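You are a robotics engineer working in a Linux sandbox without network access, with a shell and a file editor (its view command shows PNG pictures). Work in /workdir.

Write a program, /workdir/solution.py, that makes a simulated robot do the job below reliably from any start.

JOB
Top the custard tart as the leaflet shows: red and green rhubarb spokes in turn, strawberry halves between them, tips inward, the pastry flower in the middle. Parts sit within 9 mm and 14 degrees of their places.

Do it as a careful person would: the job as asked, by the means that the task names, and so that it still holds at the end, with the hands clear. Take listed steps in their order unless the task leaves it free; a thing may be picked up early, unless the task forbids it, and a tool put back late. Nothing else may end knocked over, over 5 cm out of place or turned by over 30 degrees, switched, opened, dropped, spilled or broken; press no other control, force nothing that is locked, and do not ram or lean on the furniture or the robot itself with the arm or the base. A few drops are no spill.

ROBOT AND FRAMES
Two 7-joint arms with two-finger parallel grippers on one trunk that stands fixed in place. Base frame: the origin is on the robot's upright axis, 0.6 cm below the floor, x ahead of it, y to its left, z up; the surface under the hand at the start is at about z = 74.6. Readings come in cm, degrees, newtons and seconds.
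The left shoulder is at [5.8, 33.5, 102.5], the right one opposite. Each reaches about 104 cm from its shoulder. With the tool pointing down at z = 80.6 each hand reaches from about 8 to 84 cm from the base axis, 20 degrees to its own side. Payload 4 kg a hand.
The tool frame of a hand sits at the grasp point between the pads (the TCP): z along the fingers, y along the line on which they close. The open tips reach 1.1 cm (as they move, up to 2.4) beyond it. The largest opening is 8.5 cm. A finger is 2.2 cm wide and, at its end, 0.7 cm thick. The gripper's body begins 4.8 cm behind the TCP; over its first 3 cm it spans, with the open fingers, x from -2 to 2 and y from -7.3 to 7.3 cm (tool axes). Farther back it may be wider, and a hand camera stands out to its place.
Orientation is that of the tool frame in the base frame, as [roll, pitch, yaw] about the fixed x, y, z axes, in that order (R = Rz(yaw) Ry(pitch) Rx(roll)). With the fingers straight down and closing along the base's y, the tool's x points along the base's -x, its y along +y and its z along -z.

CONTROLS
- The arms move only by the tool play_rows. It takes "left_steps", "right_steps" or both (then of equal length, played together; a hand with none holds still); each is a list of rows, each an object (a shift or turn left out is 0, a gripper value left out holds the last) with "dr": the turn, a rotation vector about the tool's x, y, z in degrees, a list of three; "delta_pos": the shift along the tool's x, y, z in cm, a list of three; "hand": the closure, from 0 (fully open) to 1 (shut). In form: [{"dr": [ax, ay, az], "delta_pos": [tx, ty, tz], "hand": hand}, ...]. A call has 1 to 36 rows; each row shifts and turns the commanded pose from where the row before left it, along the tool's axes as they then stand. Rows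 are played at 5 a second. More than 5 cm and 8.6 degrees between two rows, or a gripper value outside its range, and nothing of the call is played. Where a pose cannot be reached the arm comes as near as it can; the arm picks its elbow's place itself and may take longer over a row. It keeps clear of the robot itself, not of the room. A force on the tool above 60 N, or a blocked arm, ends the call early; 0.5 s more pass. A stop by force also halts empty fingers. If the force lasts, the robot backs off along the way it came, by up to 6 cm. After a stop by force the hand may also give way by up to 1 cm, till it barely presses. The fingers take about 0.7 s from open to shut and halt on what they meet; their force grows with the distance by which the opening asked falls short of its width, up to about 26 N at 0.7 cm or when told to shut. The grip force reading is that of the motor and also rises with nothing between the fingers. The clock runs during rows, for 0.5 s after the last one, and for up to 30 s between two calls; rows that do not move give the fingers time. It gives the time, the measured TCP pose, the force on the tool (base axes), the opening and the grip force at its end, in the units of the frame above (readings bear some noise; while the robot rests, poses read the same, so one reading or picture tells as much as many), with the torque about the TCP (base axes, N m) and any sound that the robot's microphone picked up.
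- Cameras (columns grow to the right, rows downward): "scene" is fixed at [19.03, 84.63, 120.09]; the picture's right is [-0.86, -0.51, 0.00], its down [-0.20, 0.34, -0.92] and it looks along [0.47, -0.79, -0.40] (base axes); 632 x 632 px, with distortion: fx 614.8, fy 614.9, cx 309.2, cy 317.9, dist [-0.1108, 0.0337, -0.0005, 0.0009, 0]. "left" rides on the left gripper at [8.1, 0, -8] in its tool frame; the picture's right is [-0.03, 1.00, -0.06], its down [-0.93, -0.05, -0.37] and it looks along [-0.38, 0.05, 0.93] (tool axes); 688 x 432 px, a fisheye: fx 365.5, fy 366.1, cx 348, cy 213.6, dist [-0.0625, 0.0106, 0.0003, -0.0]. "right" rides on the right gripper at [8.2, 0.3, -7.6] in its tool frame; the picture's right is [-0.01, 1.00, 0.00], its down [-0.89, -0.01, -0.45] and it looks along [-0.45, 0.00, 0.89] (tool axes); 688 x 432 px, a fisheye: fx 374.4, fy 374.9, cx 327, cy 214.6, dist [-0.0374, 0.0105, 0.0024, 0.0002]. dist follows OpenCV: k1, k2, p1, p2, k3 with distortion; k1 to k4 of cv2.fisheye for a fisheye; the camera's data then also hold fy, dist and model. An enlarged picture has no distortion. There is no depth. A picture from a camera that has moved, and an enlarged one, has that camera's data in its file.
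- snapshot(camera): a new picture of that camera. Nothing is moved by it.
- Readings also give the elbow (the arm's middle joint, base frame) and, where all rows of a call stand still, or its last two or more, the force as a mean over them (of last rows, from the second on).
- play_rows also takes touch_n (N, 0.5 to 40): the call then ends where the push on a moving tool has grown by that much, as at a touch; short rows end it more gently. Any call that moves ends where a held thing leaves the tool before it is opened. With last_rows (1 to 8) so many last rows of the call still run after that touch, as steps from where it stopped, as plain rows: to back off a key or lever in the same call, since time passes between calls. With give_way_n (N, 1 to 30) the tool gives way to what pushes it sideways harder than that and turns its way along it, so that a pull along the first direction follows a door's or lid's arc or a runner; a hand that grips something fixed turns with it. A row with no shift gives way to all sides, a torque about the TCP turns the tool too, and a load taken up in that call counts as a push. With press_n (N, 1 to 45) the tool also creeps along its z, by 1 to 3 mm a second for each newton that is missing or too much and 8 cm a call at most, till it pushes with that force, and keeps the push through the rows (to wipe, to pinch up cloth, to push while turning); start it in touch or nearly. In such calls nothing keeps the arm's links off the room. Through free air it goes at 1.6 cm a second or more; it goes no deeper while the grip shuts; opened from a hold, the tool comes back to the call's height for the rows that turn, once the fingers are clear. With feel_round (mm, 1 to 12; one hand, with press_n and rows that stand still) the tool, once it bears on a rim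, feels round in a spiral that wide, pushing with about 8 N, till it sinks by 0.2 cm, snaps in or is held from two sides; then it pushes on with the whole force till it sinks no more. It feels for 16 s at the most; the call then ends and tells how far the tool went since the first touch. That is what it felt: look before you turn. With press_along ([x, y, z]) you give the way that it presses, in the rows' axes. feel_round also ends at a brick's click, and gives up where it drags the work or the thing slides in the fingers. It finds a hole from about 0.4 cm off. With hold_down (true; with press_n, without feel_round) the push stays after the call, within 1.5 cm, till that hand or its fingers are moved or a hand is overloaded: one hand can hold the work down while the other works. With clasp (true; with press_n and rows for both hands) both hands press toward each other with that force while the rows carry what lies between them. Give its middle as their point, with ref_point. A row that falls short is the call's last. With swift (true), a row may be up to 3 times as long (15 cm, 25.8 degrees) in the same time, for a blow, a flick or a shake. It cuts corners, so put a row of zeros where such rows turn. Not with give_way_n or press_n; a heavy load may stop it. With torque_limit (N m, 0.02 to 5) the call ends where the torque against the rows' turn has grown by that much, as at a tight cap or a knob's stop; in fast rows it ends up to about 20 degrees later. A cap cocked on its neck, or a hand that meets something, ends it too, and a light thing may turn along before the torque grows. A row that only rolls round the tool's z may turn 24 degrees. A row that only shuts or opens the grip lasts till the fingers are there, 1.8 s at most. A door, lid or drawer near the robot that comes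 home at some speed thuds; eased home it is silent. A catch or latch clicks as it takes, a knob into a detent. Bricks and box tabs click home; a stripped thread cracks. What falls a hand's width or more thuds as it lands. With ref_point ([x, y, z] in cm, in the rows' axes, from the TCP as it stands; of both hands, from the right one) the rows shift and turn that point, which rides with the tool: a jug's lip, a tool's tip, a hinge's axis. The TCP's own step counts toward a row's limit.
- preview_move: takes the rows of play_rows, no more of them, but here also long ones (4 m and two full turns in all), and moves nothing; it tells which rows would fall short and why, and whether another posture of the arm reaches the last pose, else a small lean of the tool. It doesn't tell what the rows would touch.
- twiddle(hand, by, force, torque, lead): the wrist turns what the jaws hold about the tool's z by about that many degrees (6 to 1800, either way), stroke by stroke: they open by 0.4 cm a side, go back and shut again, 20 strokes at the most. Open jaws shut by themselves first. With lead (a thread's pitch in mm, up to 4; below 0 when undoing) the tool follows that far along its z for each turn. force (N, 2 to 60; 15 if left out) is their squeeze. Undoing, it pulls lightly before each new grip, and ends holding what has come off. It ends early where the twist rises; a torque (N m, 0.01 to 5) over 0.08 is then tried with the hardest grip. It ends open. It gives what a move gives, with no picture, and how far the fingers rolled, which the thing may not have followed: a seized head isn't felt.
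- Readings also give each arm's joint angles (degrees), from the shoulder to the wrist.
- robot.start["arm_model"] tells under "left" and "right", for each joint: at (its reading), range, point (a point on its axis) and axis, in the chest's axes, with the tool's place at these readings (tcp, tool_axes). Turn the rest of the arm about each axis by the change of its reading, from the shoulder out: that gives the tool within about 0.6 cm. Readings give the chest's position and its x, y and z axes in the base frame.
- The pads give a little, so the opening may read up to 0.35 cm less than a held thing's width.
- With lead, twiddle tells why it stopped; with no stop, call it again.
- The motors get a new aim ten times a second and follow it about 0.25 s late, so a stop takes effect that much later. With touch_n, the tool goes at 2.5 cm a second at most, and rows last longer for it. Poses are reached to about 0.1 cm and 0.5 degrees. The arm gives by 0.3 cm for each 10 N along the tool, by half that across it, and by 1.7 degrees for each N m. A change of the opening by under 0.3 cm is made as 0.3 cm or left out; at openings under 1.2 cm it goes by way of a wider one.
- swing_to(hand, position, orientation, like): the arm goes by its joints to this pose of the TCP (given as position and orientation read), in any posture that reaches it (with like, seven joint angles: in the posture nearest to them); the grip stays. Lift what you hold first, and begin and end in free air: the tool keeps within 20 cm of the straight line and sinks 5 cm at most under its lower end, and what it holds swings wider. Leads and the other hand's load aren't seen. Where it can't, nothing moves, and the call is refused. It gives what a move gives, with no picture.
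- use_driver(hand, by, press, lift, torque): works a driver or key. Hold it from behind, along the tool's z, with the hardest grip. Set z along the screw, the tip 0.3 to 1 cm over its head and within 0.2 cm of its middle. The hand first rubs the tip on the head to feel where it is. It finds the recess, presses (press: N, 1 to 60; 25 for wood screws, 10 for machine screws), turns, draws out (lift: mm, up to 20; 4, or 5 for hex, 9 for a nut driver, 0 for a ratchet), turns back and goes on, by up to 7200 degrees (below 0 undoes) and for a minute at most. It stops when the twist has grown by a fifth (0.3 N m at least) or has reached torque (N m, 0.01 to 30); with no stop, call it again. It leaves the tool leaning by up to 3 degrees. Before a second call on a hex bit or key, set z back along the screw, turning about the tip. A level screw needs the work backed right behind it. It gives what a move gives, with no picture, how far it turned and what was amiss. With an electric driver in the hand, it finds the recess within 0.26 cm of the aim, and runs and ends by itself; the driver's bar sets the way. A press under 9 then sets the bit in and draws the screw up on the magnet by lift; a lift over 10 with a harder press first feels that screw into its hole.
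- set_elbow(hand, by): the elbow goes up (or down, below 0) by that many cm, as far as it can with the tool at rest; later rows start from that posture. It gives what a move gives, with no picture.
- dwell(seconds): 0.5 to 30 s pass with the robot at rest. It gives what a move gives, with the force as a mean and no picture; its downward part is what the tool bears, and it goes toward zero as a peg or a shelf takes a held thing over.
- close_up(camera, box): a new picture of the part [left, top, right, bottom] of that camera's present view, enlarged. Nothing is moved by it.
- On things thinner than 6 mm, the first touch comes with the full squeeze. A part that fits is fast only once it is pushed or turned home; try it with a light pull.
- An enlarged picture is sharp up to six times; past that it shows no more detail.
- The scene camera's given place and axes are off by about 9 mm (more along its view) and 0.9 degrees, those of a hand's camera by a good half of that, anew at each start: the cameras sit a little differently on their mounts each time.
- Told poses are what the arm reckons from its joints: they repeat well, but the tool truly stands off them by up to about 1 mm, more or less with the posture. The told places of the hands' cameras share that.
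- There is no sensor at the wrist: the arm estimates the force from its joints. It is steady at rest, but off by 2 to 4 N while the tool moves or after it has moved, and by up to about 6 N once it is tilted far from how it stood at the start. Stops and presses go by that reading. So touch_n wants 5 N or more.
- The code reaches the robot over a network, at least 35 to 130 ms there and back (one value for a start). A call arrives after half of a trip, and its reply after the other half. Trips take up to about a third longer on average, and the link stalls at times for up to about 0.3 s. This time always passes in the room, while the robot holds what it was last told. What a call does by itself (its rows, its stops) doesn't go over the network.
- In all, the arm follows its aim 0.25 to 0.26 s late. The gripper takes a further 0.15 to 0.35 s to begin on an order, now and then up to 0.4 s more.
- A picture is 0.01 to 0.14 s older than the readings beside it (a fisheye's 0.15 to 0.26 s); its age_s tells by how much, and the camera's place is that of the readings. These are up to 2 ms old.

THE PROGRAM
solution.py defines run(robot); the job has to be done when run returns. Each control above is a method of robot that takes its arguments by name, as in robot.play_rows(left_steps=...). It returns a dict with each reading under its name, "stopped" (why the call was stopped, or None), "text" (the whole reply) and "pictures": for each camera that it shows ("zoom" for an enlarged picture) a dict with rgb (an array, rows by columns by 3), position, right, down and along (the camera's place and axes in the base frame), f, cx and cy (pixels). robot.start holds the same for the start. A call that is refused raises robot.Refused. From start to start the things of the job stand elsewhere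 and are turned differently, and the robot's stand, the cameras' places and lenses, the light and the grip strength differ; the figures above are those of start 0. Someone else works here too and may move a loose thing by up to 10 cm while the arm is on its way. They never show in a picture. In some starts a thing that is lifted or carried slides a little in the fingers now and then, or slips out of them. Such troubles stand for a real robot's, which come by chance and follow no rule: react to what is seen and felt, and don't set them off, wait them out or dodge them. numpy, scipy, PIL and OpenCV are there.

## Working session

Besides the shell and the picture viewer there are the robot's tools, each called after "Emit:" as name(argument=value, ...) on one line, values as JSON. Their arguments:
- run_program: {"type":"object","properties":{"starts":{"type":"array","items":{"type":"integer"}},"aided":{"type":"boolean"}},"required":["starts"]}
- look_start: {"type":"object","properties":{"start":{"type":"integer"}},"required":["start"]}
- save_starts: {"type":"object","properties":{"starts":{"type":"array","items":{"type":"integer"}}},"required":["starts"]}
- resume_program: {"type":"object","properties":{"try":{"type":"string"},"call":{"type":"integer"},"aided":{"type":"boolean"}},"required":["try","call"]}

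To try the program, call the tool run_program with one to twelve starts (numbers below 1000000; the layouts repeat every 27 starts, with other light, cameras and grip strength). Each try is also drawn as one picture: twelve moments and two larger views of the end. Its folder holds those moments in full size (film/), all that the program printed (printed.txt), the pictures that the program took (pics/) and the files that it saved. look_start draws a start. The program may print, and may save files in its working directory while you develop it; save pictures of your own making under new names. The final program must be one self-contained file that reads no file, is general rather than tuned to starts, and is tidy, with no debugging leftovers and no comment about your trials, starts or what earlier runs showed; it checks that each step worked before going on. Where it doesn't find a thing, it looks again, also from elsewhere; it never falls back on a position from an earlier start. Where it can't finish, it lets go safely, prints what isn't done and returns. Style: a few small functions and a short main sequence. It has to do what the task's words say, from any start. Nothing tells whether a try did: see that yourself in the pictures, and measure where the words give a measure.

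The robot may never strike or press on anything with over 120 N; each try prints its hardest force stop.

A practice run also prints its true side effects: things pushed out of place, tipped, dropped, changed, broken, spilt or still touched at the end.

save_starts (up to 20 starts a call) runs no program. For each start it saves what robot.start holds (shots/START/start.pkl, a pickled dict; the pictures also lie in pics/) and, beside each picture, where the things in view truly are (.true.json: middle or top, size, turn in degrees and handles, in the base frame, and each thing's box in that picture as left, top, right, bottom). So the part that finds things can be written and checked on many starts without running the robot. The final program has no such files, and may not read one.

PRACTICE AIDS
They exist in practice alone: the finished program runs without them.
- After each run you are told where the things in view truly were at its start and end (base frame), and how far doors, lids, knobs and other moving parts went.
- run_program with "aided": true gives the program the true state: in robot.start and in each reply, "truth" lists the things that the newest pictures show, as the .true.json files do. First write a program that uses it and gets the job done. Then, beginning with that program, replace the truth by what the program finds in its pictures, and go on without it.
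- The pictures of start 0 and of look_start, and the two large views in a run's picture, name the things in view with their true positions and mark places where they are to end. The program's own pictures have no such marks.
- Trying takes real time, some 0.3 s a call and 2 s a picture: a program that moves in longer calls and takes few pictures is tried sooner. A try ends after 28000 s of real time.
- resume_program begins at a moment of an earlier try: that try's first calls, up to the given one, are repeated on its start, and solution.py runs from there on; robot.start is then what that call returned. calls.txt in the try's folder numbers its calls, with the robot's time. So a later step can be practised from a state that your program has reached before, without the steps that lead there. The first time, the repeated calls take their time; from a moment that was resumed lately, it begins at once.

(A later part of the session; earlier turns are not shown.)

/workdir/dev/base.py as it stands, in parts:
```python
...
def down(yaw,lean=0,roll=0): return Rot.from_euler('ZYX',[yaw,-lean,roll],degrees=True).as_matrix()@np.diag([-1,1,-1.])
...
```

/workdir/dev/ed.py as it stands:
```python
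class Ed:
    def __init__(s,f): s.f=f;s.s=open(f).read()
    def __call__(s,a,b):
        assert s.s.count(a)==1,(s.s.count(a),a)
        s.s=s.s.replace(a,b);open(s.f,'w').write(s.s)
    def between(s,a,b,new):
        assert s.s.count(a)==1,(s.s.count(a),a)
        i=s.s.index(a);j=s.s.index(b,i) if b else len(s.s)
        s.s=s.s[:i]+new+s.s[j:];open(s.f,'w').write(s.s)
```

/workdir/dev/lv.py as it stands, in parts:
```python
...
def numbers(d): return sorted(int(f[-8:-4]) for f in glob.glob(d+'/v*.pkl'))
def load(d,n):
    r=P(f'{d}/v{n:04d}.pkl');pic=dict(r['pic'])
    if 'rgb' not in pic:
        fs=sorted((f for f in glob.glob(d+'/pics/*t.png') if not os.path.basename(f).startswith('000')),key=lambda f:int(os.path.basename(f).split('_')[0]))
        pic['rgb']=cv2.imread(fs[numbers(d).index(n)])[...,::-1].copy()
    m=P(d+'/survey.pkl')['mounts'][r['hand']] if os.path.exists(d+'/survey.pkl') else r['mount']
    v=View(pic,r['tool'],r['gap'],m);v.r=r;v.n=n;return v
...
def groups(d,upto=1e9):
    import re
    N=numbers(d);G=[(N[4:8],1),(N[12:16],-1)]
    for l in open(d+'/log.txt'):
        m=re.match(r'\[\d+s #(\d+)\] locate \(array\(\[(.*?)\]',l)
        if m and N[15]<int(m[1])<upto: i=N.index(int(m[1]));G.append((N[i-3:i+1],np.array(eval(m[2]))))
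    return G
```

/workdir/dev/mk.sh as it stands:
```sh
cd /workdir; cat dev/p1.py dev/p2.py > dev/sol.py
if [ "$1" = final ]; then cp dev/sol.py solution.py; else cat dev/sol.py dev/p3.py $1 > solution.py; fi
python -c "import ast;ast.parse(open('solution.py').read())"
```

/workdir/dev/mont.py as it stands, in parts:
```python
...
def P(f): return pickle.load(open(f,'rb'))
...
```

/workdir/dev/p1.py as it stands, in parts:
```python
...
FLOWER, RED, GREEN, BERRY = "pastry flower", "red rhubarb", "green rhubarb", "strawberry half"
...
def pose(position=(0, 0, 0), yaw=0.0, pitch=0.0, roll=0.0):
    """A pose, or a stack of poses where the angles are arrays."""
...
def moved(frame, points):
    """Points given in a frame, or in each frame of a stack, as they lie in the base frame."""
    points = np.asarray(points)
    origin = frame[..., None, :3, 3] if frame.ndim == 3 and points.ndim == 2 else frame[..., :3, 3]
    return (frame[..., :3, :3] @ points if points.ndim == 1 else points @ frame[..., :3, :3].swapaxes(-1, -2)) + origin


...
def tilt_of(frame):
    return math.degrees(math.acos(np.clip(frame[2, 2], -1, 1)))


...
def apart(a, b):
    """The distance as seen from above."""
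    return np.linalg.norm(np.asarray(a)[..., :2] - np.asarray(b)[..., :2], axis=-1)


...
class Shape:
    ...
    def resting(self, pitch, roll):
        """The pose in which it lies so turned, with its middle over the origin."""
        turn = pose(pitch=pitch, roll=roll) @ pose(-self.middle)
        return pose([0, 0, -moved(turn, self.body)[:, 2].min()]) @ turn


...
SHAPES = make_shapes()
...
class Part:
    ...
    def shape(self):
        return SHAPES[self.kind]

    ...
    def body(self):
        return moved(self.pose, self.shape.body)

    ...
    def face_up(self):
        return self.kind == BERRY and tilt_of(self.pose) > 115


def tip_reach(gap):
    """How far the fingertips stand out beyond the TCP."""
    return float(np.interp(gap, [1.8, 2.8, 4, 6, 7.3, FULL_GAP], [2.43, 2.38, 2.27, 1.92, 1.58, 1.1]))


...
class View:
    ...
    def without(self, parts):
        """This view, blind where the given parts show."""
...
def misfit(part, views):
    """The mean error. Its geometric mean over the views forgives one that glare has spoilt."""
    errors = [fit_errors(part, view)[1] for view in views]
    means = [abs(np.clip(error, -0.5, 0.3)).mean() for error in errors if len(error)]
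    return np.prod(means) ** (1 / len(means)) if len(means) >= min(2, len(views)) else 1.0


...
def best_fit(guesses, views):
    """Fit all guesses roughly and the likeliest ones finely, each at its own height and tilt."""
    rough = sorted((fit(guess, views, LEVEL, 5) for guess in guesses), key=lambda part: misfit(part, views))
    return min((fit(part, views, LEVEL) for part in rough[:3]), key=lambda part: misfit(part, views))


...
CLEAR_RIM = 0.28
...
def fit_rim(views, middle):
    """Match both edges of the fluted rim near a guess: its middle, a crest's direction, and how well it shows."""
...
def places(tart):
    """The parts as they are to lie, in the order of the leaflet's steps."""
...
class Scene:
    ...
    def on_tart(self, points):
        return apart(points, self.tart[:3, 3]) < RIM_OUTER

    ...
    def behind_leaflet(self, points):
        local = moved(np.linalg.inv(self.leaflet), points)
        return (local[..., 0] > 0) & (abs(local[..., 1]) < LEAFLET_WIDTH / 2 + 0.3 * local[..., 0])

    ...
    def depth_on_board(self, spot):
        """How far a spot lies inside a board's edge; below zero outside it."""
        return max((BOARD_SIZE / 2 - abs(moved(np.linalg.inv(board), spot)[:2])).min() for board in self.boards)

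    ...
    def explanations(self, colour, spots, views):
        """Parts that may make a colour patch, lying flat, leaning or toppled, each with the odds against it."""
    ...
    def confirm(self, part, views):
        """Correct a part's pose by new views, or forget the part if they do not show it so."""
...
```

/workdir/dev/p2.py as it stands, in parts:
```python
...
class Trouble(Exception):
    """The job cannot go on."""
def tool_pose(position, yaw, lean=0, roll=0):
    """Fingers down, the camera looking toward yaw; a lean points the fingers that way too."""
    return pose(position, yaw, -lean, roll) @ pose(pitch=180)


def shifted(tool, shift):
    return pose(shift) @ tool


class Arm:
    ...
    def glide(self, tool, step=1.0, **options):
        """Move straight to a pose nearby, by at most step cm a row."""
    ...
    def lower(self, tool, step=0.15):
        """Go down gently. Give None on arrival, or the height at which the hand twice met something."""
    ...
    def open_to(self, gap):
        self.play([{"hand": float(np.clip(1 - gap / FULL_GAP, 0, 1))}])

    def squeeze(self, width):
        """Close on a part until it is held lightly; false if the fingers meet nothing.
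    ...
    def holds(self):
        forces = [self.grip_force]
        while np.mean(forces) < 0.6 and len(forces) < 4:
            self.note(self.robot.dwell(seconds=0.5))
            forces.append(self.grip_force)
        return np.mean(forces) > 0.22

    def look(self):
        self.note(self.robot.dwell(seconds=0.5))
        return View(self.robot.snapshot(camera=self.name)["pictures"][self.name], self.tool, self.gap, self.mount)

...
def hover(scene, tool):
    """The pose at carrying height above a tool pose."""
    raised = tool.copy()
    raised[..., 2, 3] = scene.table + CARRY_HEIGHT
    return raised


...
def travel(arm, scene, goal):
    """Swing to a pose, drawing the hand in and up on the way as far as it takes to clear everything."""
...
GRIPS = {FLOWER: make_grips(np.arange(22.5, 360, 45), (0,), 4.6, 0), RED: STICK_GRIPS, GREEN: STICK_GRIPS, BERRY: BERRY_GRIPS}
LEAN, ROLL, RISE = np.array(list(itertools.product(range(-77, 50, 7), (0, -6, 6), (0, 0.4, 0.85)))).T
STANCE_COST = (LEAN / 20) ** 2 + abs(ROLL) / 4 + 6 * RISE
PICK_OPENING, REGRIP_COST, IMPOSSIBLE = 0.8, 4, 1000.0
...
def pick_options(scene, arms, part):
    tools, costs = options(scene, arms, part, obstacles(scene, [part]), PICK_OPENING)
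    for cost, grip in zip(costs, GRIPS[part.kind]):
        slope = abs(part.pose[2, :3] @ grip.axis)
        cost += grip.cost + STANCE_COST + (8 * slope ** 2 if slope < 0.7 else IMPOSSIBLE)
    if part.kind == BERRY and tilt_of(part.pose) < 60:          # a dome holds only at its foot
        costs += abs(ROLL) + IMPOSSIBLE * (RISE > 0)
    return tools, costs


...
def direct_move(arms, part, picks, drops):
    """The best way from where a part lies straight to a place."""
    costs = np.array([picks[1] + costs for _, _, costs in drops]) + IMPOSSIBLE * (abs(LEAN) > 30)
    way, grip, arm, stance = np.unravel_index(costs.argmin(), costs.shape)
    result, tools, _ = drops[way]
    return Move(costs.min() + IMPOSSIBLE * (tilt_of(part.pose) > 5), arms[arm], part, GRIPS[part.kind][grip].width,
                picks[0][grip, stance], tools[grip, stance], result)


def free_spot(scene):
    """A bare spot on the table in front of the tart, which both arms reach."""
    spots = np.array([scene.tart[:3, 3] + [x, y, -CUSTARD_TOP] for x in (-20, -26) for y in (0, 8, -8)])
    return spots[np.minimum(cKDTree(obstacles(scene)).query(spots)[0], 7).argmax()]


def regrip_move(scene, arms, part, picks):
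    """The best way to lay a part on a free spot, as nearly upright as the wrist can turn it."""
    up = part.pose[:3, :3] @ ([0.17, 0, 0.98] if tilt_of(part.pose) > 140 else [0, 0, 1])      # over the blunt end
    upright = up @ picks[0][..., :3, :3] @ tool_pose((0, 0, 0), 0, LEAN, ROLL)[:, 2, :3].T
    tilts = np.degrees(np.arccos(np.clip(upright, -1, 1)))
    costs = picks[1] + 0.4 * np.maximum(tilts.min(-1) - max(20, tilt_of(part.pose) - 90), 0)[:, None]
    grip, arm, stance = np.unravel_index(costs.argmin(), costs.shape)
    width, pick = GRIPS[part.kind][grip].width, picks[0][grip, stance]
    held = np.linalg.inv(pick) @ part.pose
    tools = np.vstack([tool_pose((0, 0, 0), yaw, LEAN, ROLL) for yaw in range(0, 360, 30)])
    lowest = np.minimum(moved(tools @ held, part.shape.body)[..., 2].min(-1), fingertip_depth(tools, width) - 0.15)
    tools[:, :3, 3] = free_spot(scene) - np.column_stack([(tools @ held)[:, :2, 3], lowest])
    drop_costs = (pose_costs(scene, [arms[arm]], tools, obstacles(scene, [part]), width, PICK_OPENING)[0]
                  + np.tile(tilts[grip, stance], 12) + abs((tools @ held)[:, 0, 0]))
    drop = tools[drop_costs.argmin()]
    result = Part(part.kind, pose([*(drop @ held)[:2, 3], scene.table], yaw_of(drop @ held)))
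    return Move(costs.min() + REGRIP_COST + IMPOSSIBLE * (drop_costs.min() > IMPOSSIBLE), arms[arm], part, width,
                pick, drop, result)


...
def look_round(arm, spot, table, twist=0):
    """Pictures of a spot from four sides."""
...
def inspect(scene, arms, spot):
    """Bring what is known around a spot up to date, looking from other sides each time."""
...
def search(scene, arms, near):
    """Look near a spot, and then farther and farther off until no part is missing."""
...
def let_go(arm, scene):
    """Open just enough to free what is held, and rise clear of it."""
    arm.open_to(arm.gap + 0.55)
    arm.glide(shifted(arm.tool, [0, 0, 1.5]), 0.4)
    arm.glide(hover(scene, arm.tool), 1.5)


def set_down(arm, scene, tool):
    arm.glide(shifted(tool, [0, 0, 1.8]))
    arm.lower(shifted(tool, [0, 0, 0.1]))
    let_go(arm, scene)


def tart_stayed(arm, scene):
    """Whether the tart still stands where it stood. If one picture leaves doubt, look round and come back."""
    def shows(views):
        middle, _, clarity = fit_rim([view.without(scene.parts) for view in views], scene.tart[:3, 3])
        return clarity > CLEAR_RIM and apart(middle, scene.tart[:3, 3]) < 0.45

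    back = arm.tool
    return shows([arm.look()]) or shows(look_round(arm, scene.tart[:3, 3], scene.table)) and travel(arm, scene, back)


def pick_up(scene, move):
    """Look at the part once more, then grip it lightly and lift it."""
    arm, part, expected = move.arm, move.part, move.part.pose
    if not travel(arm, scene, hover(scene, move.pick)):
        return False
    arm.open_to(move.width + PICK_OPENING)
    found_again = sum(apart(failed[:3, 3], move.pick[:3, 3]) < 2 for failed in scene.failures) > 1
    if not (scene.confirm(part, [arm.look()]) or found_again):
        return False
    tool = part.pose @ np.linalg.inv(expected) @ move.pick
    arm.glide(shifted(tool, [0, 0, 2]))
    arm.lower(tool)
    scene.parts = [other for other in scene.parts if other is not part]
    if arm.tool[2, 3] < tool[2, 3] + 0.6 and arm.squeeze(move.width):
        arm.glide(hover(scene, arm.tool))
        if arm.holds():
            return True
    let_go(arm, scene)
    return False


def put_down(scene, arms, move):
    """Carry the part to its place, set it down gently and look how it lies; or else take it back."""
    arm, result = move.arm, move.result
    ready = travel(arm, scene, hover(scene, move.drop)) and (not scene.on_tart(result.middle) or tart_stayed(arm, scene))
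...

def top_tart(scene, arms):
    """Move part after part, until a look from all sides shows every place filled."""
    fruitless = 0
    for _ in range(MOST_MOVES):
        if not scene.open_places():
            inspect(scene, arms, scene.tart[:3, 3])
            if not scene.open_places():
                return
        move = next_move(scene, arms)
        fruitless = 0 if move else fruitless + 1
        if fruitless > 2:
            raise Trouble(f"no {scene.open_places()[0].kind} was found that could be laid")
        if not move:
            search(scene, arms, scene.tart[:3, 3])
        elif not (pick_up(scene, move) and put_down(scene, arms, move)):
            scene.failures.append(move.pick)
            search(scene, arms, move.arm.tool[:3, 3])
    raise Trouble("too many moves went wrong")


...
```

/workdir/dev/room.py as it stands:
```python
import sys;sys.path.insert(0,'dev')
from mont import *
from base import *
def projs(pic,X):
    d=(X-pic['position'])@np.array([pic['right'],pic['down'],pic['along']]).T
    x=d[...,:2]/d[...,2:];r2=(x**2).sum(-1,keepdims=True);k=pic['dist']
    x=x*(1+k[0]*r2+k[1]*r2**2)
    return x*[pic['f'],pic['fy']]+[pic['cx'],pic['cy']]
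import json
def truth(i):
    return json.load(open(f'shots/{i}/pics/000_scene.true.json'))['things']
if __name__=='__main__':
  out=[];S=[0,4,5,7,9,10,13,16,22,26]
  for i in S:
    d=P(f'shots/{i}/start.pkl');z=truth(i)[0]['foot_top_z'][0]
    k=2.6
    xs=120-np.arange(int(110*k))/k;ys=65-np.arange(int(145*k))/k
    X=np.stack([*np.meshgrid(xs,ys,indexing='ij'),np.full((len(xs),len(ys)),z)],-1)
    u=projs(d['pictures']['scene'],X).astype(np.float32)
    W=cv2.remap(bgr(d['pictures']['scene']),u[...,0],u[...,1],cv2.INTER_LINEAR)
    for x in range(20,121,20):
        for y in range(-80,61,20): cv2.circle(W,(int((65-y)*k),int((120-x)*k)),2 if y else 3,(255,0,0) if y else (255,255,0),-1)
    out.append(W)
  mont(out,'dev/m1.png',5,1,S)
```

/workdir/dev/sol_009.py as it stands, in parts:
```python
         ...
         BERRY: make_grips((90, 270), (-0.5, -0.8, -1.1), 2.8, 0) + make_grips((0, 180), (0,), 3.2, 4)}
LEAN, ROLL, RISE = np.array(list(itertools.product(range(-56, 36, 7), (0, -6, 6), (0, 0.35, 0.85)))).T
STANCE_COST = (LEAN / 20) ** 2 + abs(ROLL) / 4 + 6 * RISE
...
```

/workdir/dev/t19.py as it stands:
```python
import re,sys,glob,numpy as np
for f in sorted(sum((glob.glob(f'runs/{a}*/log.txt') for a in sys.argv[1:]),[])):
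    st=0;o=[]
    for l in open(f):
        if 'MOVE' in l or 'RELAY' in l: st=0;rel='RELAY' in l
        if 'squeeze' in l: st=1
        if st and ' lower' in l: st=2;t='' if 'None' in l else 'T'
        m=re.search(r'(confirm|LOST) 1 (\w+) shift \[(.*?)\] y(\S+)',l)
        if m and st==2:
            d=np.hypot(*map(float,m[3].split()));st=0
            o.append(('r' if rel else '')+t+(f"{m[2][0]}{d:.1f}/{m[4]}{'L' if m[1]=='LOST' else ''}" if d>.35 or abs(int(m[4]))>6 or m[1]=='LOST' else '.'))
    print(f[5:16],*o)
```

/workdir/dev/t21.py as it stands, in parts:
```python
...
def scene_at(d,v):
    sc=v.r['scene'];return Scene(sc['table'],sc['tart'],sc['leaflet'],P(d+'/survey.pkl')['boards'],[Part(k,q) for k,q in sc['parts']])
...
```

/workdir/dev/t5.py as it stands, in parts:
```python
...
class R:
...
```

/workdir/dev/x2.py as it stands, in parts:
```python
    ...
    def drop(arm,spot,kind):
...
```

```bash
cd /workdir; export OMP_NUM_THREADS=1; python - <<'E'
import sys;sys.path.insert(0,'dev')
from ed import Ed
e=Ed('dev/p2.py')
e("range(-77, 50, 7)","range(-56, 36, 7)")
e.between('''    """The best way to lay a part on a free spot''','    grip, arm, stance = np.unravel_index(costs.argmin(), costs.shape)\n    width','''    """The best way to lay a part on a free spot: upright, or on edge if it lies upside down."""
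    if tilt_of(part.pose) > 140:
        up, slack = part.pose[:3, 0 if part.kind == BERRY else 1], 10
    else:
        up, slack = part.pose[:3, 2], max(20, tilt_of(part.pose) - 90)
    upright = up @ picks[0][..., :3, :3] @ tool_pose((0, 0, 0), 0, LEAN, ROLL)[:, 2, :3].T
    tilts = np.degrees(np.arccos(np.clip(upright, -1, 1)))
    costs = picks[1] + 0.6 * np.maximum(tilts.min(-1) - slack, 0).clip(max=25)[:, None]
''')
e.between('def set_down(','def top_tart','''def set_down(arm, scene, tool):
    arm.glide(shifted(tool, [0, 0, 1.8]))
    if arm.holds():
        arm.lower(shifted(tool, [0, 0, 0.05]))
    let_go(arm, scene)


def tart_stayed(arm, scene):
    """Whether the tart still stands where it stood. If one picture leaves doubt, look round and come back."""
    def shows(views):
        middle, _, clarity = fit_rim([view.without(scene.parts) for view in views], scene.tart[:3, 3])
        return clarity > CLEAR_RIM / 2 and apart(middle, scene.tart[:3, 3]) < 0.45

    back = arm.tool
    return shows([arm.look()]) or shows(look_round(arm, scene.tart[:3, 3], scene.table)) and travel(arm, scene, back)


def pick_up(scene, move):
    """Look at the part once more, then grip it lightly and lift it."""
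    arm, part, expected = move.arm, move.part, move.part.pose
    if not travel(arm, scene, hover(scene, move.pick)):
        return False
    arm.open_to(move.width + PICK_OPENING)
    found_again = sum(apart(failed[:3, 3], move.pick[:3, 3]) < 2 for failed in scene.failures) > 1
    if not (scene.confirm(part, [arm.look()]) or found_again):
        return False
    tool = part.pose @ np.linalg.inv(expected) @ move.pick
    by_touch = part.is_dome and not scene.on_tart(part.middle)
    arm.glide(shifted(tool, [0, 0, 2]))
    arm.lower(shifted(tool, [0, 0, -0.45 * by_touch]))
    scene.parts = [other for other in scene.parts if other is not part]
    if arm.tool[2, 3] < tool[2, 3] + 0.6 and arm.squeeze(move.width):
        arm.glide(shifted(arm.tool, [0, 0, 0.5]), 0.25)
        if arm.holds() and arm.glide(hover(scene, arm.tool)) and arm.holds():
            return True
    let_go(arm, scene)
    return False


def put_down(scene, arms, move):
    """Carry the part to its place, set it down gently and look how it lies; or else take it back."""
    arm, result, final = move.arm, move.result, scene.on_tart(move.result.middle)
    ready = travel(arm, scene, hover(scene, move.drop)) and (not final or tart_stayed(arm, scene))
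    if not arm.holds():
        return False
    if not ready:
        if travel(arm, scene, hover(scene, move.pick)):
            set_down(arm, scene, move.pick)
        elif arm.holds():
            raise Trouble(f"the {arm.name} arm met something on its way")
        inspect(scene, arms, scene.tart[:3, 3])
        return False
    set_down(arm, scene, move.drop)
    if not final:
        search(scene, arms, result.middle)
        return True
    scene.parts.append(result)
    return scene.confirm(result, [arm.look()])


''')
e("    if part.kind == BERRY and tilt_of(part.pose) < 60:          # a dome holds only at its foot\n","    if part.is_dome:\n")
e=Ed('dev/p1.py')
e('''        return self.kind == BERRY and tilt_of(self.pose) > 115
''','''        return self.kind == BERRY and tilt_of(self.pose) > 115

    @property
    def is_dome(self):
        """Whether it is widest at its foot, so that the fingers hold it only there."""
        return self.kind == BERRY and tilt_of(self.pose) < 60
''')
E
sh dev/mk.sh; cat > dev/t26.py <<'E'
import sys;sys.path.insert(0,'dev')
from lv import *
from t21 import scene_at
from multiprocessing import Pool
class R:
    def __init__(s,i): s.start=P(f'shots/{i}/start.pkl')
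def mkarms(S):
    r=R(0);arms=l,rr=Arm(r,'left'),Arm(r,'right');l.partner=rr;rr.partner=l
    for a in arms: a.berth=np.array([32,S.tart[1,3]+32*a.side,98])
    return arms
def pen(a,b): return min((moved(np.linalg.inv(p.pose),q.body)@p.shape.faces[:,:3].T+p.shape.faces[:,3]).max(1).min() for p,q in((a,b),(b,a)))
def job(d):
    S=scene_at(d,load(d,numbers(d)[17]));arms=mkarms(S);rng=np.random.default_rng(1);sh=SHAPES[BERRY];out=[]
    for name,rest in(('up',sh.rests[0]),('face',sh.resting(12,180)),('end',sh.rests[1])):
      for where in ('tart','edge','out','free'):
        o=[]
        while len(o)<(2 if where=='free' or name=='end' else 10):
            S.parts=places(S.tart)[:9]
            if where=='tart': at=moved(S.tart@pose(yaw=rng.uniform(0,360)),[rng.uniform(5,9),0,0])
            elif where=='out': at=moved(S.tart@pose(yaw=rng.uniform(0,360)),[rng.uniform(13,15),0,-2])
            elif where=='free': at=free_spot(S)
            else: at=moved(S.boards[rng.integers(2)],[*rng.uniform(-16,16,2),-.8])
            p=Part(BERRY,pose(at,rng.uniform(0,360))@rest)
            if where=='tart' and (apart(p.body,S.tart[:3,3]).max()>10.3 or min(pen(p,q) for q in S.parts)<0): continue
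            if where in('edge','out'):
                dd=max(S.depth_on_board(b) for b in p.body[::9])
                if dd>0 or (where=='edge' and dd<-1) or S.on_tart(p.body).any() or S.behind_leaflet(p.middle+[4,0,0]): continue
            S.parts.append(p);m=regrip_move(S,arms,p,pick_options(S,arms,p));q=m.drop@np.linalg.inv(m.pick)@p.pose
            o.append('X' if m.cost>100 else '%.0f'%m.cost+('' if name=='up' else '/%.0f'%tilt_of(q)))
        out.append(f'{d[-2:]} {name} {where} '+' '.join(o))
    return '\n'.join(out)
if __name__=='__main__':
    for r in Pool(2).imap(job,['runs/019_start47','runs/018_start31']): print(r)
E
time python dev/t26.py
```

```text
47 up tart 8 23 11 14 22 15 23 22 16 16
47 up edge 8 12 4 9 9 8 9 9 5 8
47 up out 5 7 6 9 8 9 8 9 9 4
47 up free 4 4
47 face tart 26/156 19/107 14/101 18/108 21/101 17/101 16/100 13/101 28/121 15/101
47 face edge 20/115 8/101 13/108 8/101 9/101 25/143 8/101 26/151 8/101 23/122
47 face out 22/107 18/101 24/150 14/108 25/152 23/134 24/145 32/155 12/108 14/108
47 face free 12/108 8/101
47 end tart 16/20 13/13
47 end edge X 10/20
47 end out 7/14 X
47 end free 4/20 4/20
31 up tart 8 22 10 14 23 16 22 22 19 23
31 up edge 8 23 8 8 10 4 8 4 8 4
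31 up out 6 9 8 8 9 8 15 6 8 8
31 up free 4 4
31 face tart 14/100 13/101 20/101 16/100 13/100 11/101 21/101 18/101 26/169 16/100
31 face edge 18/108 25/110 15/107 14/101 14/101 8/101 15/101 24/117 14/100 8/101
31 face out 10/101 17/101 20/108 13/101 19/108 32/148 19/100 10/100 12/108 20/101
31 face free 15/115 8/101
31 end tart 10/20 20/27
31 end edge 12/20 28/69
31 end out 13/6 X
31 end free 4/20 4/20
real	0m29.064s
user	0m56.100s
sys	0m0.721s
```

```bash
cd /workdir; export OMP_NUM_THREADS=1
python dev/t8.py 006 2>&1 | cut -c1-330; python dev/t5.py 2>&1 | tail -4 | cut -c1-200; sh dev/mk.sh
```

```text
1 [17.7  3.6]-3 [ 2.7 26.3]-14 [  2.3 -24.1]-2 8+ | 9+sp
10 [16.6  4.7]1 [-2.  26.6]-14 [  0.2 -23.8]-7 8+ [rr T12/9 y-1 e0.1 d-2.0 61/119/83] | 9+sp
13 [19.   0.8]6 [-1.1 24.6]2 [  6.6 -26.3]29 8+ | 9+sp
2 [14.5  6.3]5 [-1.8 24.6]0 [  1.  -24.2]0 8+ [rr T10/8 y0 e0.1 d-2.2 58/103/92, gg T28/180 y2 e0.3 d-1.5 115/162/120] | 9+s!p
22 [19.9 -0.1]5 [ 0.7 24.7]12 [  3.9 -25. ]-6 8+ [rr T14/10 y-0 e0.2 d-0.9 51/155/126, rr T35/121 y-1 e0.3 d-1.5 63/116/77] | 9+sp
23 [20.7 -5.6]0 [ 6.4 26.3]-18 [  3.6 -25.6]6 8+ [gg T9/7 y0 e0.1 d-2.1 59/100/83] | 9+sp [ss T34/28 y2 e0.1 d-0.5 20/148/164]
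24 [13.1  0.5]-1 [-1.1 26.5]-26 [ -4.9 -23.9]6 8+ | 9+s!p
26 [18.7  0.5]3 [-1.2 23.3]4 [  2.6 -25.3]-12 8+ [rr T35/180 y1 e0.4 d-1.4 73/146/88] | 9+sp [ss T24/19 y-8 e0.2 d-0.9 38/127/173]
3 [18.6 -3. ]-6 [ 5.3 23.9]-15 [ -0.3 -27.4]9 8+ [rr T13/11 y0 e0.1 d-1.4 59/150/100] | 9+sp [ss T20/15 y1 e0.1 d-1.0 23/152/176]
4 [16.7  4.1]5 [-0.9 24.3]12 [  4.  -25.6]-9 8+ [rr T12/11 y0 e0.1 d-1.2 46/106/96, gg T97/97 y0 e0.1 d-4.5 101/136/56] | 9+sp
7 [15.3  0.3]1 [-1.5 24. ]-12 [ -2.3 -26.4]10 8+ | 9+sp
9 [18.1  1.6]0 [ 0.9 27.4]10 [ -1.2 -25.4]-15 8+ | 9+sp
  File "/workdir/dev/sol.py", line 52, in moved
    origin = frame[..., None, :3, 3] if frame.ndim == 3 and points.ndim == 2 else frame[..., :3, 3]
                                                                                  ~~~~~^^^^^^^^^^^^
IndexError: too many indices for array: array is 1-dimensional, but 2 were indexed
```

```bash
cd /workdir; export OMP_NUM_THREADS=1; cat > dev/t27.py <<'E'
import sys;sys.path.insert(0,'dev')
import t8
from t8 import *
def judge(S,V,T,spot,reach,known=()):
    o=[]
    for p in S.parts:
        t=min(T,key=lambda t:apart(p.middle,t.middle))
        if apart(p.middle,t.middle)<1.5 and -4<S.depth_on_board(p.middle)<.6 and reach==26:
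            W=[v.without([q for q in S.parts if q is not p]) for v in V];ex=S.explanations(p.shape.colour,[p.middle],W);L=ex[0][1]
            o.append(f"{t.kind[0]}T{t.tilt}/{tilt_of(L.pose):.0f} d{S.depth_on_board(L.middle):.1f} D{max(S.depth_on_board(b) for b in L.body[::3]):.1f} h{np.ptp(moved(L.pose, L.shape.body * [1, 1, 0])[:, 2]):.1f} "+'/'.join('%.0f'%(1000*misfit(q,W)) for _,q in ex))
    return '@'+'@'.join(o)+'@'
t8.judge=judge;t8.groups=lambda d,u:groups(d,0)
if __name__=='__main__':
    R=[]
    for r in Pool(2).imap(job,sorted(sum((glob.glob(f'runs/{a}*') for a in sys.argv[1:]),[]))): R+=[x for x in r.split('@') if 'T' in x]
    print(' | '.join(sorted(R,key=lambda x:int(x.split('T')[1].split('/')[0]))))
E
python dev/t27.py 006 009 018 019
```

```text
sT0/9 d0.3 D2.0 h0.5 26/35/182 | sT0/4 d-2.1 D-0.8 h0.3 29/35/160 | sT0/11 d-0.0 D1.6 h0.5 28/41/170 | rT0/15 d-1.7 D-0.7 h0.5 77/81/96 | gT0/9 d-2.0 D-0.2 h0.3 103/107/146 | sT0/6 d0.0 D1.4 h0.3 28/40/244 | rT0/5 d0.0 D2.3 h0.2 59/67/104 | rT0/2 d-1.6 D-0.6 h0.1 67/68/120 | gT0/7 d-2.9 D-1.6 h0.3 67/71/116 | sT0/5 d0.3 D2.2 h0.2 34/36/218 | rT0/5 d-1.7 D-0.2 h0.3 55/59/105 | sT0/6 d0.3 D2.1 h0.3 28/31/136 | sT0/10 d-2.2 D-0.9 h0.6 38/49/228 | sT0/5 d-2.1 D-0.8 h0.3 29/38/198 | gT0/2 d-3.5 D-2.5 h0.2 68/68/125 | rT0/5 d-0.1 D0.9 h0.4 62/69/97 | sT0/15 d-1.4 D0.0 h0.8 90/65/214 | rT0/4 d-3.8 D-1.8 h0.3 53/55/94 | gT0/0 d0.4 D1.6 h0.0 61/61/103 | sT0/2 d0.6 D1.9 h0.1 24/26/215 | sT0/2 d-1.8 D0.1 h0.1 27/28/221 | sT0/5 d-2.6 D-0.6 h0.3 35/37/179 | rT0/2 d0.5 D2.0 h0.1 48/48/89 | gT0/4 d0.2 D1.5 h0.2 48/50/111 | sT0/9 d-1.7 D-0.1 h0.5 59/71/226 | sT0/1 d0.4 D2.0 h0.1 37/38/197 | sT0/4 d0.1 D1.8 h0.2 24/30/172 | rT0/11 d-1.8 D-0.8 h0.5 52/60/95 | gT0/17 d-1.6 D0.0 h0.7 88/96/125 | sT0/6 d0.1 D1.5 h0.3 27/31/198 |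 rT0/14 d-1.7 D-0.3 h0.5 56/65/99 | sT0/5 d0.3 D2.2 h0.2 31/33/156 | sT0/11 d-2.1 D-0.8 h0.6 35/57/156 | sT0/7 d-2.1 D-0.8 h0.4 25/32/192 | gT0/5 d-3.5 D-2.5 h0.3 68/71/105 | rT0/7 d-0.1 D0.9 h0.5 69/75/96 | sT0/3 d-1.3 D-0.0 h0.2 71/77/215 | rT0/2 d-3.8 D-1.8 h0.1 50/50/87 | gT0/3 d0.4 D1.6 h0.1 41/41/76 | sT0/3 d0.6 D1.9 h0.2 19/24/208 | sT0/4 d-2.5 D-0.6 h0.2 24/29/197 | sT0/1 d-1.8 D0.1 h0.0 29/36/197 | rT0/13 d-1.8 D-0.4 h0.5 48/63/95 | sT0/3 d0.3 D2.2 h0.1 22/24/161 | sT0/9 d-2.2 D-0.9 h0.5 26/41/156 | sT0/5 d0.6 D1.9 h0.3 20/27/203 | sT0/2 d-1.7 D0.1 h0.1 33/38/195 | sT0/3 d-2.5 D-0.6 h0.1 26/31/158 | gT0/4 d-3.3 D-2.4 h0.3 79/82/117 | rT0/1 d-0.0 D0.9 h0.1 40/41/83 | sT0/8 d-1.4 D-0.0 h0.4 47/51/217 | rT0/1 d-3.8 D-1.8 h0.1 39/42/85 | gT0/1 d0.5 D1.7 h0.1 39/40/78 | rT0/8 d-1.5 D-0.5 h0.3 48/54/82 | rT0/4 d0.1 D3.1 h0.1 37/37/96 | gT0/4 d0.3 D2.2 h0.3 56/61/89 | sT0/5 d0.2 D1.9 h0.3 24/29/196 | rT0/2 d0.4 D2.2 h0.2 44/44/88 | sT0/6 d-1.7 D-0.2 h0.4 31/37/196 | sT0/5 d0.6 D2.0 h0.3 21/25/178 | sT0/6 d-2.0 D-0.4 h0.3 42/45/157 | rT0/2 d-0.1 D2.9 h0.1 48/49/85 | rT0/2 d0.1 D1.1 h0.1 39/39/79 | rT0/0 d0.3 D3.4 h0.0 57/58/105 | sT0/6 d-3.8 D-2.3 h0.3 19/31/172 | gT0/25 d0.4 D1.3 h0.8 76/72/100 | sT0/7 d0.1 D1.2 h0.3 28/34/105 | sT0/5 d-2.2 D-0.9 h0.3 24/28/191 | gT9/7 d-2.1 D1.0 h0.7 59/100/83 | gT9/7 d-2.1 D0.9 h0.7 64/107/95 | gT9/7 d-2.3 D0.8 h0.7 52/137/109 | rT10/8 d-2.2 D0.6 h0.8 58/103/92 | rT10/9 d-2.3 D0.4 h0.9 53/104/80 | rT10/9 d-2.2 D0.6 h0.9 45/99/72 | rT12/9 d-2.0 D0.4 h0.8 61/119/83 | rT12/11 d-1.2 D1.9 h1.1 46/106/96 | rT12/6 d-1.9 D0.5 h0.7 58/108/74 | rT12/11 d-1.1 D1.9 h1.2 45/126/91 | rT12/11 d-1.3 D1.7 h1.1 55/133/111 | rT13/11 d-1.4 D1.3 h0.9 59/150/100 | rT13/14 d-1.4 D1.3 h1.1 51/123/96 | rT13/10 d-1.4 D1.3 h0.9 50/123/82 | rT14/10 d-0.9 D1.9 h1.1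 51/155/126 | rT14/12 d-1.0 D1.8 h1.2 46/138/102 | sT20/15 d-1.0 D0.5 h0.8 23/152/176 | sT20/16 d-1.0 D0.5 h0.9 26/153/185 | sT20/16 d-0.9 D0.5 h0.9 25/152/164 | sT24/19 d-0.9 D1.0 h1.1 38/127/173 | sT24/18 d-0.9 D1.0 h1.1 37/125/145 | sT24/21 d-1.0 D1.0 h1.2 30/120/138 | gT28/24 d-1.6 D-0.0 h0.7 115/162/120 | gT28/18 d-1.4 D0.1 h0.7 88/135/99 | gT28/22 d-1.6 D-0.0 h0.9 113/146/124 | sT34/28 d-0.5 D1.2 h1.4 20/148/164 | sT34/28 d-0.4 D1.3 h1.4 21/92/172 | sT34/27 d-0.4 D1.3 h1.3 22/87/176 | rT35/13 d-1.3 D0.1 h0.5 63/116/77 | rT35/9 d-1.5 D0.1 h0.4 73/146/88 | rT35/20 d-1.3 D0.3 h0.7 58/106/74 | rT35/22 d-1.5 D0.2 h0.8 65/128/79 | rT35/22 d-1.5 D0.2 h0.7 63/127/80
```

```bash
cd /workdir; export OMP_NUM_THREADS=1; python - <<'E'
import sys;sys.path.insert(0,'dev')
from ed import Ed
e=Ed('dev/p1.py')
e.between("        steep = np.ptp","    def area_around",'''        propped = self.depth_on_board(spot) < -0.25 and max(map(self.depth_on_board, leaning.body[::3])) > -0.15
        return [(1.2 if propped else 1.6, leaning)] + [
            (odds, best_fit([Part(leaning.kind, frame @ rest) for frame in frames for rest in rests], views))
            for odds, rests in ((1, shape.rests[:1]), (1.35 if propped else 1.05, shape.rests[1:])) if rests]

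''')
E
sh dev/mk.sh; python dev/t8.py 006_start2 2>&1 | cut -c40-330; python dev/t21.py | grep -E "\[[rg]"
```

```text
2]0 8+ [rr T10/8 y0 e0.1 d-2.2 58/103/92, gg T28/24 y2 e0.1 d-1.6 115/162/120] | 9+s!p
5. ]-6 8+ [rr T14/10 y-0 e0.2 d-0.9 51/155/126, rr T35/13 y0 e0.1 d-1.3 63/116/77] | 9+sp
25.6]6 8+ [gg T9/7 y0 e0.1 d-2.1 59/100/83] | 9+sp [ss T34/28 y2 e0.1 d-0.5 20/148/164]
-23.9]6 8+ | 9+s!p
.3]-12 8+ [rr T35/9 y1 e0.1 d-1.5 73/146/88] | 9+sp [ss T24/19 y-8 e0.2 d-0.9 38/127/173]
44#709 [r0>0 e0.0,-0.1 y0 0.04]
44#748 [s1>29 e0.2,-0.0 y7 0.05] [r122>121 e0.1,-0.0 y-0 0.07]
44#781 [g176>180 e0.1,-0.1 y0 0.05]
47#700 [g97>97 e0.0,0.0 y-0 0.04]
34#647 EXTRA s T0 0.04 [r0>0 e0.0,0.0 y0 0.05]
34#698 EXTRA s T0 0.03 [g180>4 e0.2,0.5 y-1 0.10]
38#648 [r119>121 e0.1,-0.1 y-0 0.05]
38#685 [r176>180 e0.1,-0.1 y0 0.08]
52#593 [r93>16 e0.2,0.3 y-0 0.10]
52#630 [r0>0 e0.1,-0.0 y0 0.05]
52#665 [g119>121 e0.1,-0.0 y1 0.07]
```

Emit:
run_program(starts=[52,38,44,34,31,27], aided=true)

```text
start 52: the program ran to its end; ended at 2695 s after 1586 calls; force stops 0; side effects: none; picture: runs/040_start52/film.png
truly, at the start (base frame, cm): custard tart middle [65.0, 0.3, 76.1], turned -104.0 degrees; red rhubarb stick middle [56.6, 24.3, 76.3], turned 86.0 degrees; green rhubarb stick middle [53.2, 27.0, 76.3], turned 82.0 degrees; red rhubarb stick middle [61.6, 29.0, 76.3], turned 16.0 degrees; green rhubarb stick middle [54.6, 19.4, 76.3], turned -20.0 degrees; red rhubarb stick middle [68.5, 24.4, 76.3], turned 149.0 degrees; green rhubarb stick middle [62.8, 17.1, 76.3], turned -124.0 degrees; red rhubarb stick middle [76.6, 29.3, 76.3], turned -167.0 degrees; green rhubarb stick middle [71.2, 16.4, 76.3], turned 129.0 degrees; strawberry half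 middle [61.0, -17.0, 76.3], turned 152.0 degrees; strawberry half middle [54.2, -19.9, 75.5], turned 30.0 degrees; strawberry half middle [82.5, -20.2, 76.3], turned 83.0 degrees; strawberry half middle [69.6, -22.3, 76.3], turned -33.0 degrees; strawberry half middle [63.5, -21.2, 76.3], turned 144.0 degrees; strawberry half middle [65.5, -30.5, 76.3], turned 19.0 degrees; strawberry half middle [77.1, -21.1, 76.3], turned 14.0 degrees
truly, at the end (base frame, cm): custard tart middle [65.0, 0.4, 76.1], turned -104.0 degrees; red rhubarb stick middle [58.7, -0.2, 77.5], turned 6.0 degrees; green rhubarb stick middle [69.6, -3.8, 77.5], turned 139.0 degrees; red rhubarb stick middle [64.3, 6.6, 77.5], turned -86.0 degrees; green rhubarb stick middle [60.1, 4.8, 77.5], turned -43.0 degrees; red rhubarb stick middle [71.2, 0.9, 77.5], turned 5.0 degrees; green rhubarb stick middle [60.7, -4.4, 77.5], turned -129.0 degrees; red rhubarb stick middle [65.4, -5.9, 77.5], turned -85.0 degrees; green rhubarb stick middle [69.2, 5.2, 77.5], turned -131.0 degrees; strawberry half middle [72.6, -2.2, 77.5], turned 159.0 degrees; strawberry half middle [67.3, 8.0, 77.5], turned -109.0 degrees; strawberry half middle [57.6, -3.4, 77.5], turned 24.0 degrees; strawberry half middle [61.3, 7.5, 77.5], turned -62.0 degrees; strawberry half middle [72.0, 4.0, 77.5], turned -156.0 degrees; strawberry half middle [57.2, 2.9, 77.5], turned -21.0 degrees; strawberry half middle [62.3, -7.4, 77.5], turned 71.0 degrees
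The tart is topped.

start 38: the program ran to its end; ended at 1612 s after 920 calls; force stops 0; side effects: none; picture: runs/040_start38/film.png
truly, at the start (base frame, cm): custard tart middle [62.9, 5.1, 74.5], turned -87.0 degrees; red rhubarb stick middle [61.4, 22.4, 74.7], turned 7.0 degrees; green rhubarb stick middle [64.3, 33.1, 74.7], turned -72.0 degrees; red rhubarb stick middle [54.4, 27.0, 74.7], turned -65.0 degrees; green rhubarb stick middle [62.7, 26.4, 74.7], turned 170.0 degrees; red rhubarb stick middle [67.8, 35.7, 74.7], turned -74.0 degrees; green rhubarb stick middle [72.5, 28.6, 74.7], turned 24.0 degrees; red rhubarb stick middle [72.6, 21.7, 74.7], turned -50.0 degrees; green rhubarb stick middle [75.0, 35.6, 74.7], turned 73.0 degrees; strawberry half middle [57.0, -14.5, 74.7], turned -119.0 degrees; strawberry half middle [54.6, -19.3, 74.7], turned -39.0 degrees; strawberry half middle [59.4, -20.0, 74.7], turned 159.0 degrees; strawberry half middle [81.6, -23.1, 73.9], turned -66.0 degrees; strawberry half middle [67.2, -20.5, 74.7], turned -141.0 degrees; strawberry half middle [62.8, -12.0, 74.7], turned 40.0 degrees; strawberry half middle [71.4, -13.4, 74.7], turned -30.0 degrees
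truly, at the end (base frame, cm): custard tart middle [62.9, 5.1, 74.5], turned -87.0 degrees; red rhubarb stick middle [69.2, 5.3, 75.9], turned -176.0 degrees; green rhubarb stick middle [58.5, 0.6, 75.9], turned -135.0 degrees; red rhubarb stick middle [63.3, -1.3, 75.9], turned -86.0 degrees; green rhubarb stick middle [67.1, 10.0, 75.9], turned 50.0 degrees; red rhubarb stick middle [62.3, 11.3, 75.9], turned 97.0 degrees; green rhubarb stick middle [58.3, 9.3, 75.9], turned -44.0 degrees; red rhubarb stick middle [56.5, 4.7, 75.9], turned -175.0 degrees; green rhubarb stick middle [67.5, 0.7, 75.9], turned 138.0 degrees; strawberry half middle [70.6, 2.3, 75.9], turned 160.0 degrees; strawberry half middle [55.5, 1.6, 75.9], turned 27.0 degrees; strawberry half middle [65.4, 12.6, 75.9], turned -112.0 degrees; strawberry half middle [70.4, 8.6, 75.9], turned -154.0 degrees; strawberry half middle [59.2, 12.4, 75.9], turned -64.0 degrees; strawberry half middle [66.3, -2.1, 75.9], turned 114.0 degrees; strawberry half middle [55.2, 7.8, 75.9], turned -20.0 degrees
The tart is topped.

start 44: the program ran to its end; ended at 2004 s after 1124 calls; force stops 0; side effects: none; picture: runs/040_start44/film.png
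truly, at the start (base frame, cm): custard tart middle [69.5, 3.0, 75.6], turned -104.0 degrees; red rhubarb stick middle [72.8, 26.3, 75.8], turned 59.0 degrees; green rhubarb stick middle [54.1, 26.6, 75.8], turned 85.0 degrees; red rhubarb stick middle [62.4, 36.2, 75.8], turned 153.0 degrees; green rhubarb stick middle [60.0, 29.2, 75.8], turned 3.0 degrees; red rhubarb stick middle [65.5, 23.3, 75.8], turned 164.0 degrees; green rhubarb stick middle [67.9, 37.2, 75.8], turned -69.0 degrees; red rhubarb stick middle [69.9, 40.6, 75.8], turned -90.0 degrees; green rhubarb stick middle [54.5, 34.9, 75.8], turned -126.0 degrees; strawberry half middle [62.1, -13.5, 75.8], turned -119.0 degrees; strawberry half middle [56.4, -14.9, 75.8], turned -163.0 degrees; strawberry half middle [56.9, -21.6, 75.8], turned 108.0 degrees; strawberry half middle [64.9, -18.2, 75.8], turned 14.0 degrees; strawberry half middle [58.1, -25.6, 75.8], turned 45.0 degrees; strawberry half middle [66.4, -29.0, 75.8], turned -131.0 degrees; strawberry half middle [74.8, -13.6, 75.8], turned 74.0 degrees
truly, at the end (base frame, cm): custard tart middle [69.5, 3.0, 75.6], turned -104.0 degrees; red rhubarb stick middle [69.9, -3.3, 77.0], turned 93.0 degrees; green rhubarb stick middle [74.3, -1.1, 77.0], turned 140.0 degrees; red rhubarb stick middle [63.2, 2.4, 77.0], turned 3.0 degrees; green rhubarb stick middle [73.5, 8.0, 77.0], turned -129.0 degrees; red rhubarb stick middle [68.9, 9.4, 77.0], turned -89.0 degrees; green rhubarb stick middle [65.3, -1.7, 77.0], turned -130.0 degrees; red rhubarb stick middle [75.9, 3.3, 77.0], turned 4.0 degrees; green rhubarb stick middle [64.3, 7.2, 77.0], turned 143.0 degrees; strawberry half middle [62.1, 5.7, 77.0], turned -19.0 degrees; strawberry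 half middle [65.9, 10.2, 77.0], turned -65.0 degrees; strawberry half middle [72.2, 10.7, 77.0], turned -111.0 degrees; strawberry half middle [62.1, -0.6, 77.0], turned 24.0 degrees; strawberry half middle [76.8, 6.6, 77.0], turned -153.0 degrees; strawberry half middle [73.1, -4.3, 77.0], turned 117.0 degrees; strawberry half middle [77.1, 0.5, 77.0], turned 160.0 degrees
The tart is topped.

start 34: the program ran to its end; ended at 2350 s after 1339 calls; force stops 0; side effects: none; picture: runs/040_start34/film.png
truly, at the start (base frame, cm): custard tart middle [69.3, -5.6, 76.0], turned -179.0 degrees; red rhubarb stick middle [63.8, 16.0, 76.1], turned -42.0 degrees; green rhubarb stick middle [58.4, 15.9, 76.1], turned -99.0 degrees; red rhubarb stick middle [77.8, 17.4, 76.1], turned 75.0 degrees; green rhubarb stick middle [61.6, 29.8, 76.1], turned -2.0 degrees; red rhubarb stick middle [71.5, 26.0, 76.1], turned -166.0 degrees; green rhubarb stick middle [70.4, 14.7, 76.1], turned 134.0 degrees; red rhubarb stick middle [81.3, 25.3, 76.1], turned -110.0 degrees; green rhubarb stick middle [59.2, 23.6, 76.1], turned 171.0 degrees; strawberry half middle [59.4, -21.5, 75.4], turned 18.0 degrees; strawberry half middle [57.6, -36.2, 76.2], turned -28.0 degrees; strawberry half middle [58.1, -42.5, 76.2], turned -164.0 degrees; strawberry half middle [67.5, -23.1, 76.2], turned -52.0 degrees; strawberry half middle [70.7, -33.3, 76.2], turned -140.0 degrees; strawberry half middle [69.9, -39.9, 76.2], turned -12.0 degrees; strawberry half middle [74.1, -23.2, 76.2], turned 49.0 degrees
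truly, at the end (base frame, cm): custard tart middle [69.3, -5.6, 76.0], turned -179.0 degrees; red rhubarb stick middle [69.0, 0.8, 77.3], turned -89.0 degrees; green rhubarb stick middle [73.6, -0.9, 77.3], turned -133.0 degrees; red rhubarb stick middle [69.6, -12.0, 77.3], turned 89.0 degrees; green rhubarb stick middle [64.6, -1.1, 77.3], turned -43.0 degrees; red rhubarb stick middle [62.8, -5.7, 77.3], turned -179.0 degrees; green rhubarb stick middle [64.8, -10.2, 77.3], turned 47.0 degrees; red rhubarb stick middle [75.7, -5.4, 77.3], turned -179.0 degrees; green rhubarb stick middle [73.8, -10.2, 77.3], turned -45.0 degrees; strawberry half middle [76.6, -2.3, 77.4], turned -157.0 degrees; strawberry half middle [72.1, 2.0, 77.4], turned -114.0 degrees; strawberry half middle [76.6, -8.4, 77.4], turned 156.0 degrees; strawberry half middle [72.5, -13.1, 77.4], turned 114.0 degrees; strawberry half middle [65.8, 1.8, 77.4], turned -63.0 degrees; strawberry half middle [66.2, -13.3, 77.4], turned 70.0 degrees; strawberry half middle [61.7, -2.6, 77.4], turned -22.0 degrees
The tart is topped.

start 31: the program ran to its end; ended at 2617 s after 1417 calls; force stops 0; side effects: none; picture: runs/040_start31/film.png
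truly, at the start (base frame, cm): custard tart middle [66.7, 1.5, 74.8], turned -76.0 degrees; red rhubarb stick middle [73.9, 22.7, 75.0], turned -162.0 degrees; green rhubarb stick middle [56.8, 15.0, 75.0], turned 33.0 degrees; red rhubarb stick middle [56.3, 29.9, 75.0], turned 166.0 degrees; green rhubarb stick middle [74.4, 29.1, 75.0], turned 171.0 degrees; red rhubarb stick middle [62.3, 20.3, 75.0], turned 119.0 degrees; green rhubarb stick middle [49.0, 23.1, 74.3], turned -78.0 degrees; red rhubarb stick middle [74.0, 38.9, 74.8], turned -108.0 degrees; green rhubarb stick middle [68.3, 19.6, 75.0], turned 100.0 degrees; strawberry half middle [61.9, -15.3, 75.0], turned -146.0 degrees; strawberry half middle [59.9, -24.9, 75.0], turned 93.0 degrees; strawberry half middle [63.2, -27.8, 75.0], turned 80.0 degrees; strawberry half middle [57.0, -19.1, 74.2], turned -157.0 degrees; strawberry half middle [85.6, -25.6, 74.2], turned -39.0 degrees; strawberry half middle [73.2, -22.2, 75.0], turned 99.0 degrees; strawberry half middle [64.6, -21.0, 75.0], turned 173.0 degrees
truly, at the end (base frame, cm): custard tart middle [66.6, 1.5, 74.8], turned -76.0 degrees; red rhubarb stick middle [60.4, 1.9, 76.2], turned 176.0 degrees; green rhubarb stick middle [70.7, -3.4, 76.2], turned 131.0 degrees; red rhubarb stick middle [67.0, 7.8, 76.2], turned -94.0 degrees; green rhubarb stick middle [62.3, 6.4, 76.2], turned 135.0 degrees; red rhubarb stick middle [66.3, -5.0, 76.2], turned 86.0 degrees; green rhubarb stick middle [71.0, 5.7, 76.2], turned -135.0 degrees; red rhubarb stick middle [73.0, 1.1, 76.2], turned 175.0 degrees; green rhubarb stick middle [61.9, -2.5, 76.2], turned 41.0 degrees; strawberry half middle [74.2, 4.1, 76.2], turned -163.0 degrees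; strawberry half middle [73.8, -2.1, 76.2], turned 154.0 degrees; strawberry half middle [62.9, -5.7, 76.2], turned 61.0 degrees; strawberry half middle [59.3, 5.2, 76.2], turned -25.0 degrees; strawberry half middle [58.7, -1.1, 76.2], turned 18.0 degrees; strawberry half middle [63.9, 9.2, 76.2], turned -74.0 degrees; strawberry half middle [70.2, 8.7, 76.2], turned -116.0 degrees
The tart is topped.

start 27: the program ran to its end; ended at 1687 s after 1008 calls; force stops 0; side effects: none; picture: runs/040_start27/film.png
truly, at the start (base frame, cm): custard tart middle [65.7, 4.0, 75.9], turned -106.0 degrees; red rhubarb stick middle [57.2, 40.3, 76.1], turned 119.0 degrees; green rhubarb stick middle [64.6, 35.7, 76.1], turned -53.0 degrees; red rhubarb stick middle [76.4, 27.8, 76.1], turned -175.0 degrees; green rhubarb stick middle [53.2, 23.4, 76.1], turned -51.0 degrees; red rhubarb stick middle [65.3, 21.9, 76.1], turned 10.0 degrees; green rhubarb stick middle [66.4, 25.6, 76.1], turned 177.0 degrees; red rhubarb stick middle [78.7, 40.7, 75.3], turned 176.0 degrees; green rhubarb stick middle [76.9, 20.4, 76.1], turned -72.0 degrees; strawberry half middle [51.2, -20.5, 76.2], turned 134.0 degrees; strawberry half middle [54.8, -22.0, 76.2], turned 123.0 degrees; strawberry half middle [69.9, -20.1, 76.2], turned 177.0 degrees; strawberry half middle [68.3, -14.7, 76.2], turned -177.0 degrees; strawberry half middle [65.0, -18.2, 76.2], turned 68.0 degrees; strawberry half middle [61.1, -29.5, 76.2], turned -20.0 degrees; strawberry half middle [74.4, -19.0, 76.2], turned -70.0 degrees
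truly, at the end (base frame, cm): custard tart middle [65.7, 4.0, 75.9], turned -106.0 degrees; red rhubarb stick middle [59.3, 3.7, 77.3], turned 3.0 degrees; green rhubarb stick middle [61.4, -0.8, 77.3], turned -133.0 degrees; red rhubarb stick middle [65.3, 10.4, 77.3], turned 94.0 degrees; green rhubarb stick middle [70.1, 8.5, 77.3], turned 48.0 degrees; red rhubarb stick middle [65.9, -2.7, 77.3], turned 93.0 degrees; green rhubarb stick middle [61.1, 8.6, 77.3], turned 136.0 degrees; red rhubarb stick middle [72.1, 4.1, 77.3], turned -176.0 degrees; green rhubarb stick middle [70.3, -0.5, 77.3], turned -45.0 degrees; strawberry half middle [69.1, -3.3, 77.4], turned 115.0 degrees; strawberry half middle [62.9, -3.6, 77.4], turned 68.0 degrees; strawberry half middle [62.3, 11.2, 77.4], turned -67.0 degrees; strawberry half middle [58.3, 0.6, 77.4], turned 22.0 degrees; strawberry half middle [73.3, 1.1, 77.4], turned 158.0 degrees; strawberry half middle [68.7, 11.5, 77.4], turned -112.0 degrees; strawberry half middle [58.1, 6.7, 77.4], turned -24.0 degrees
The tart is topped.
```

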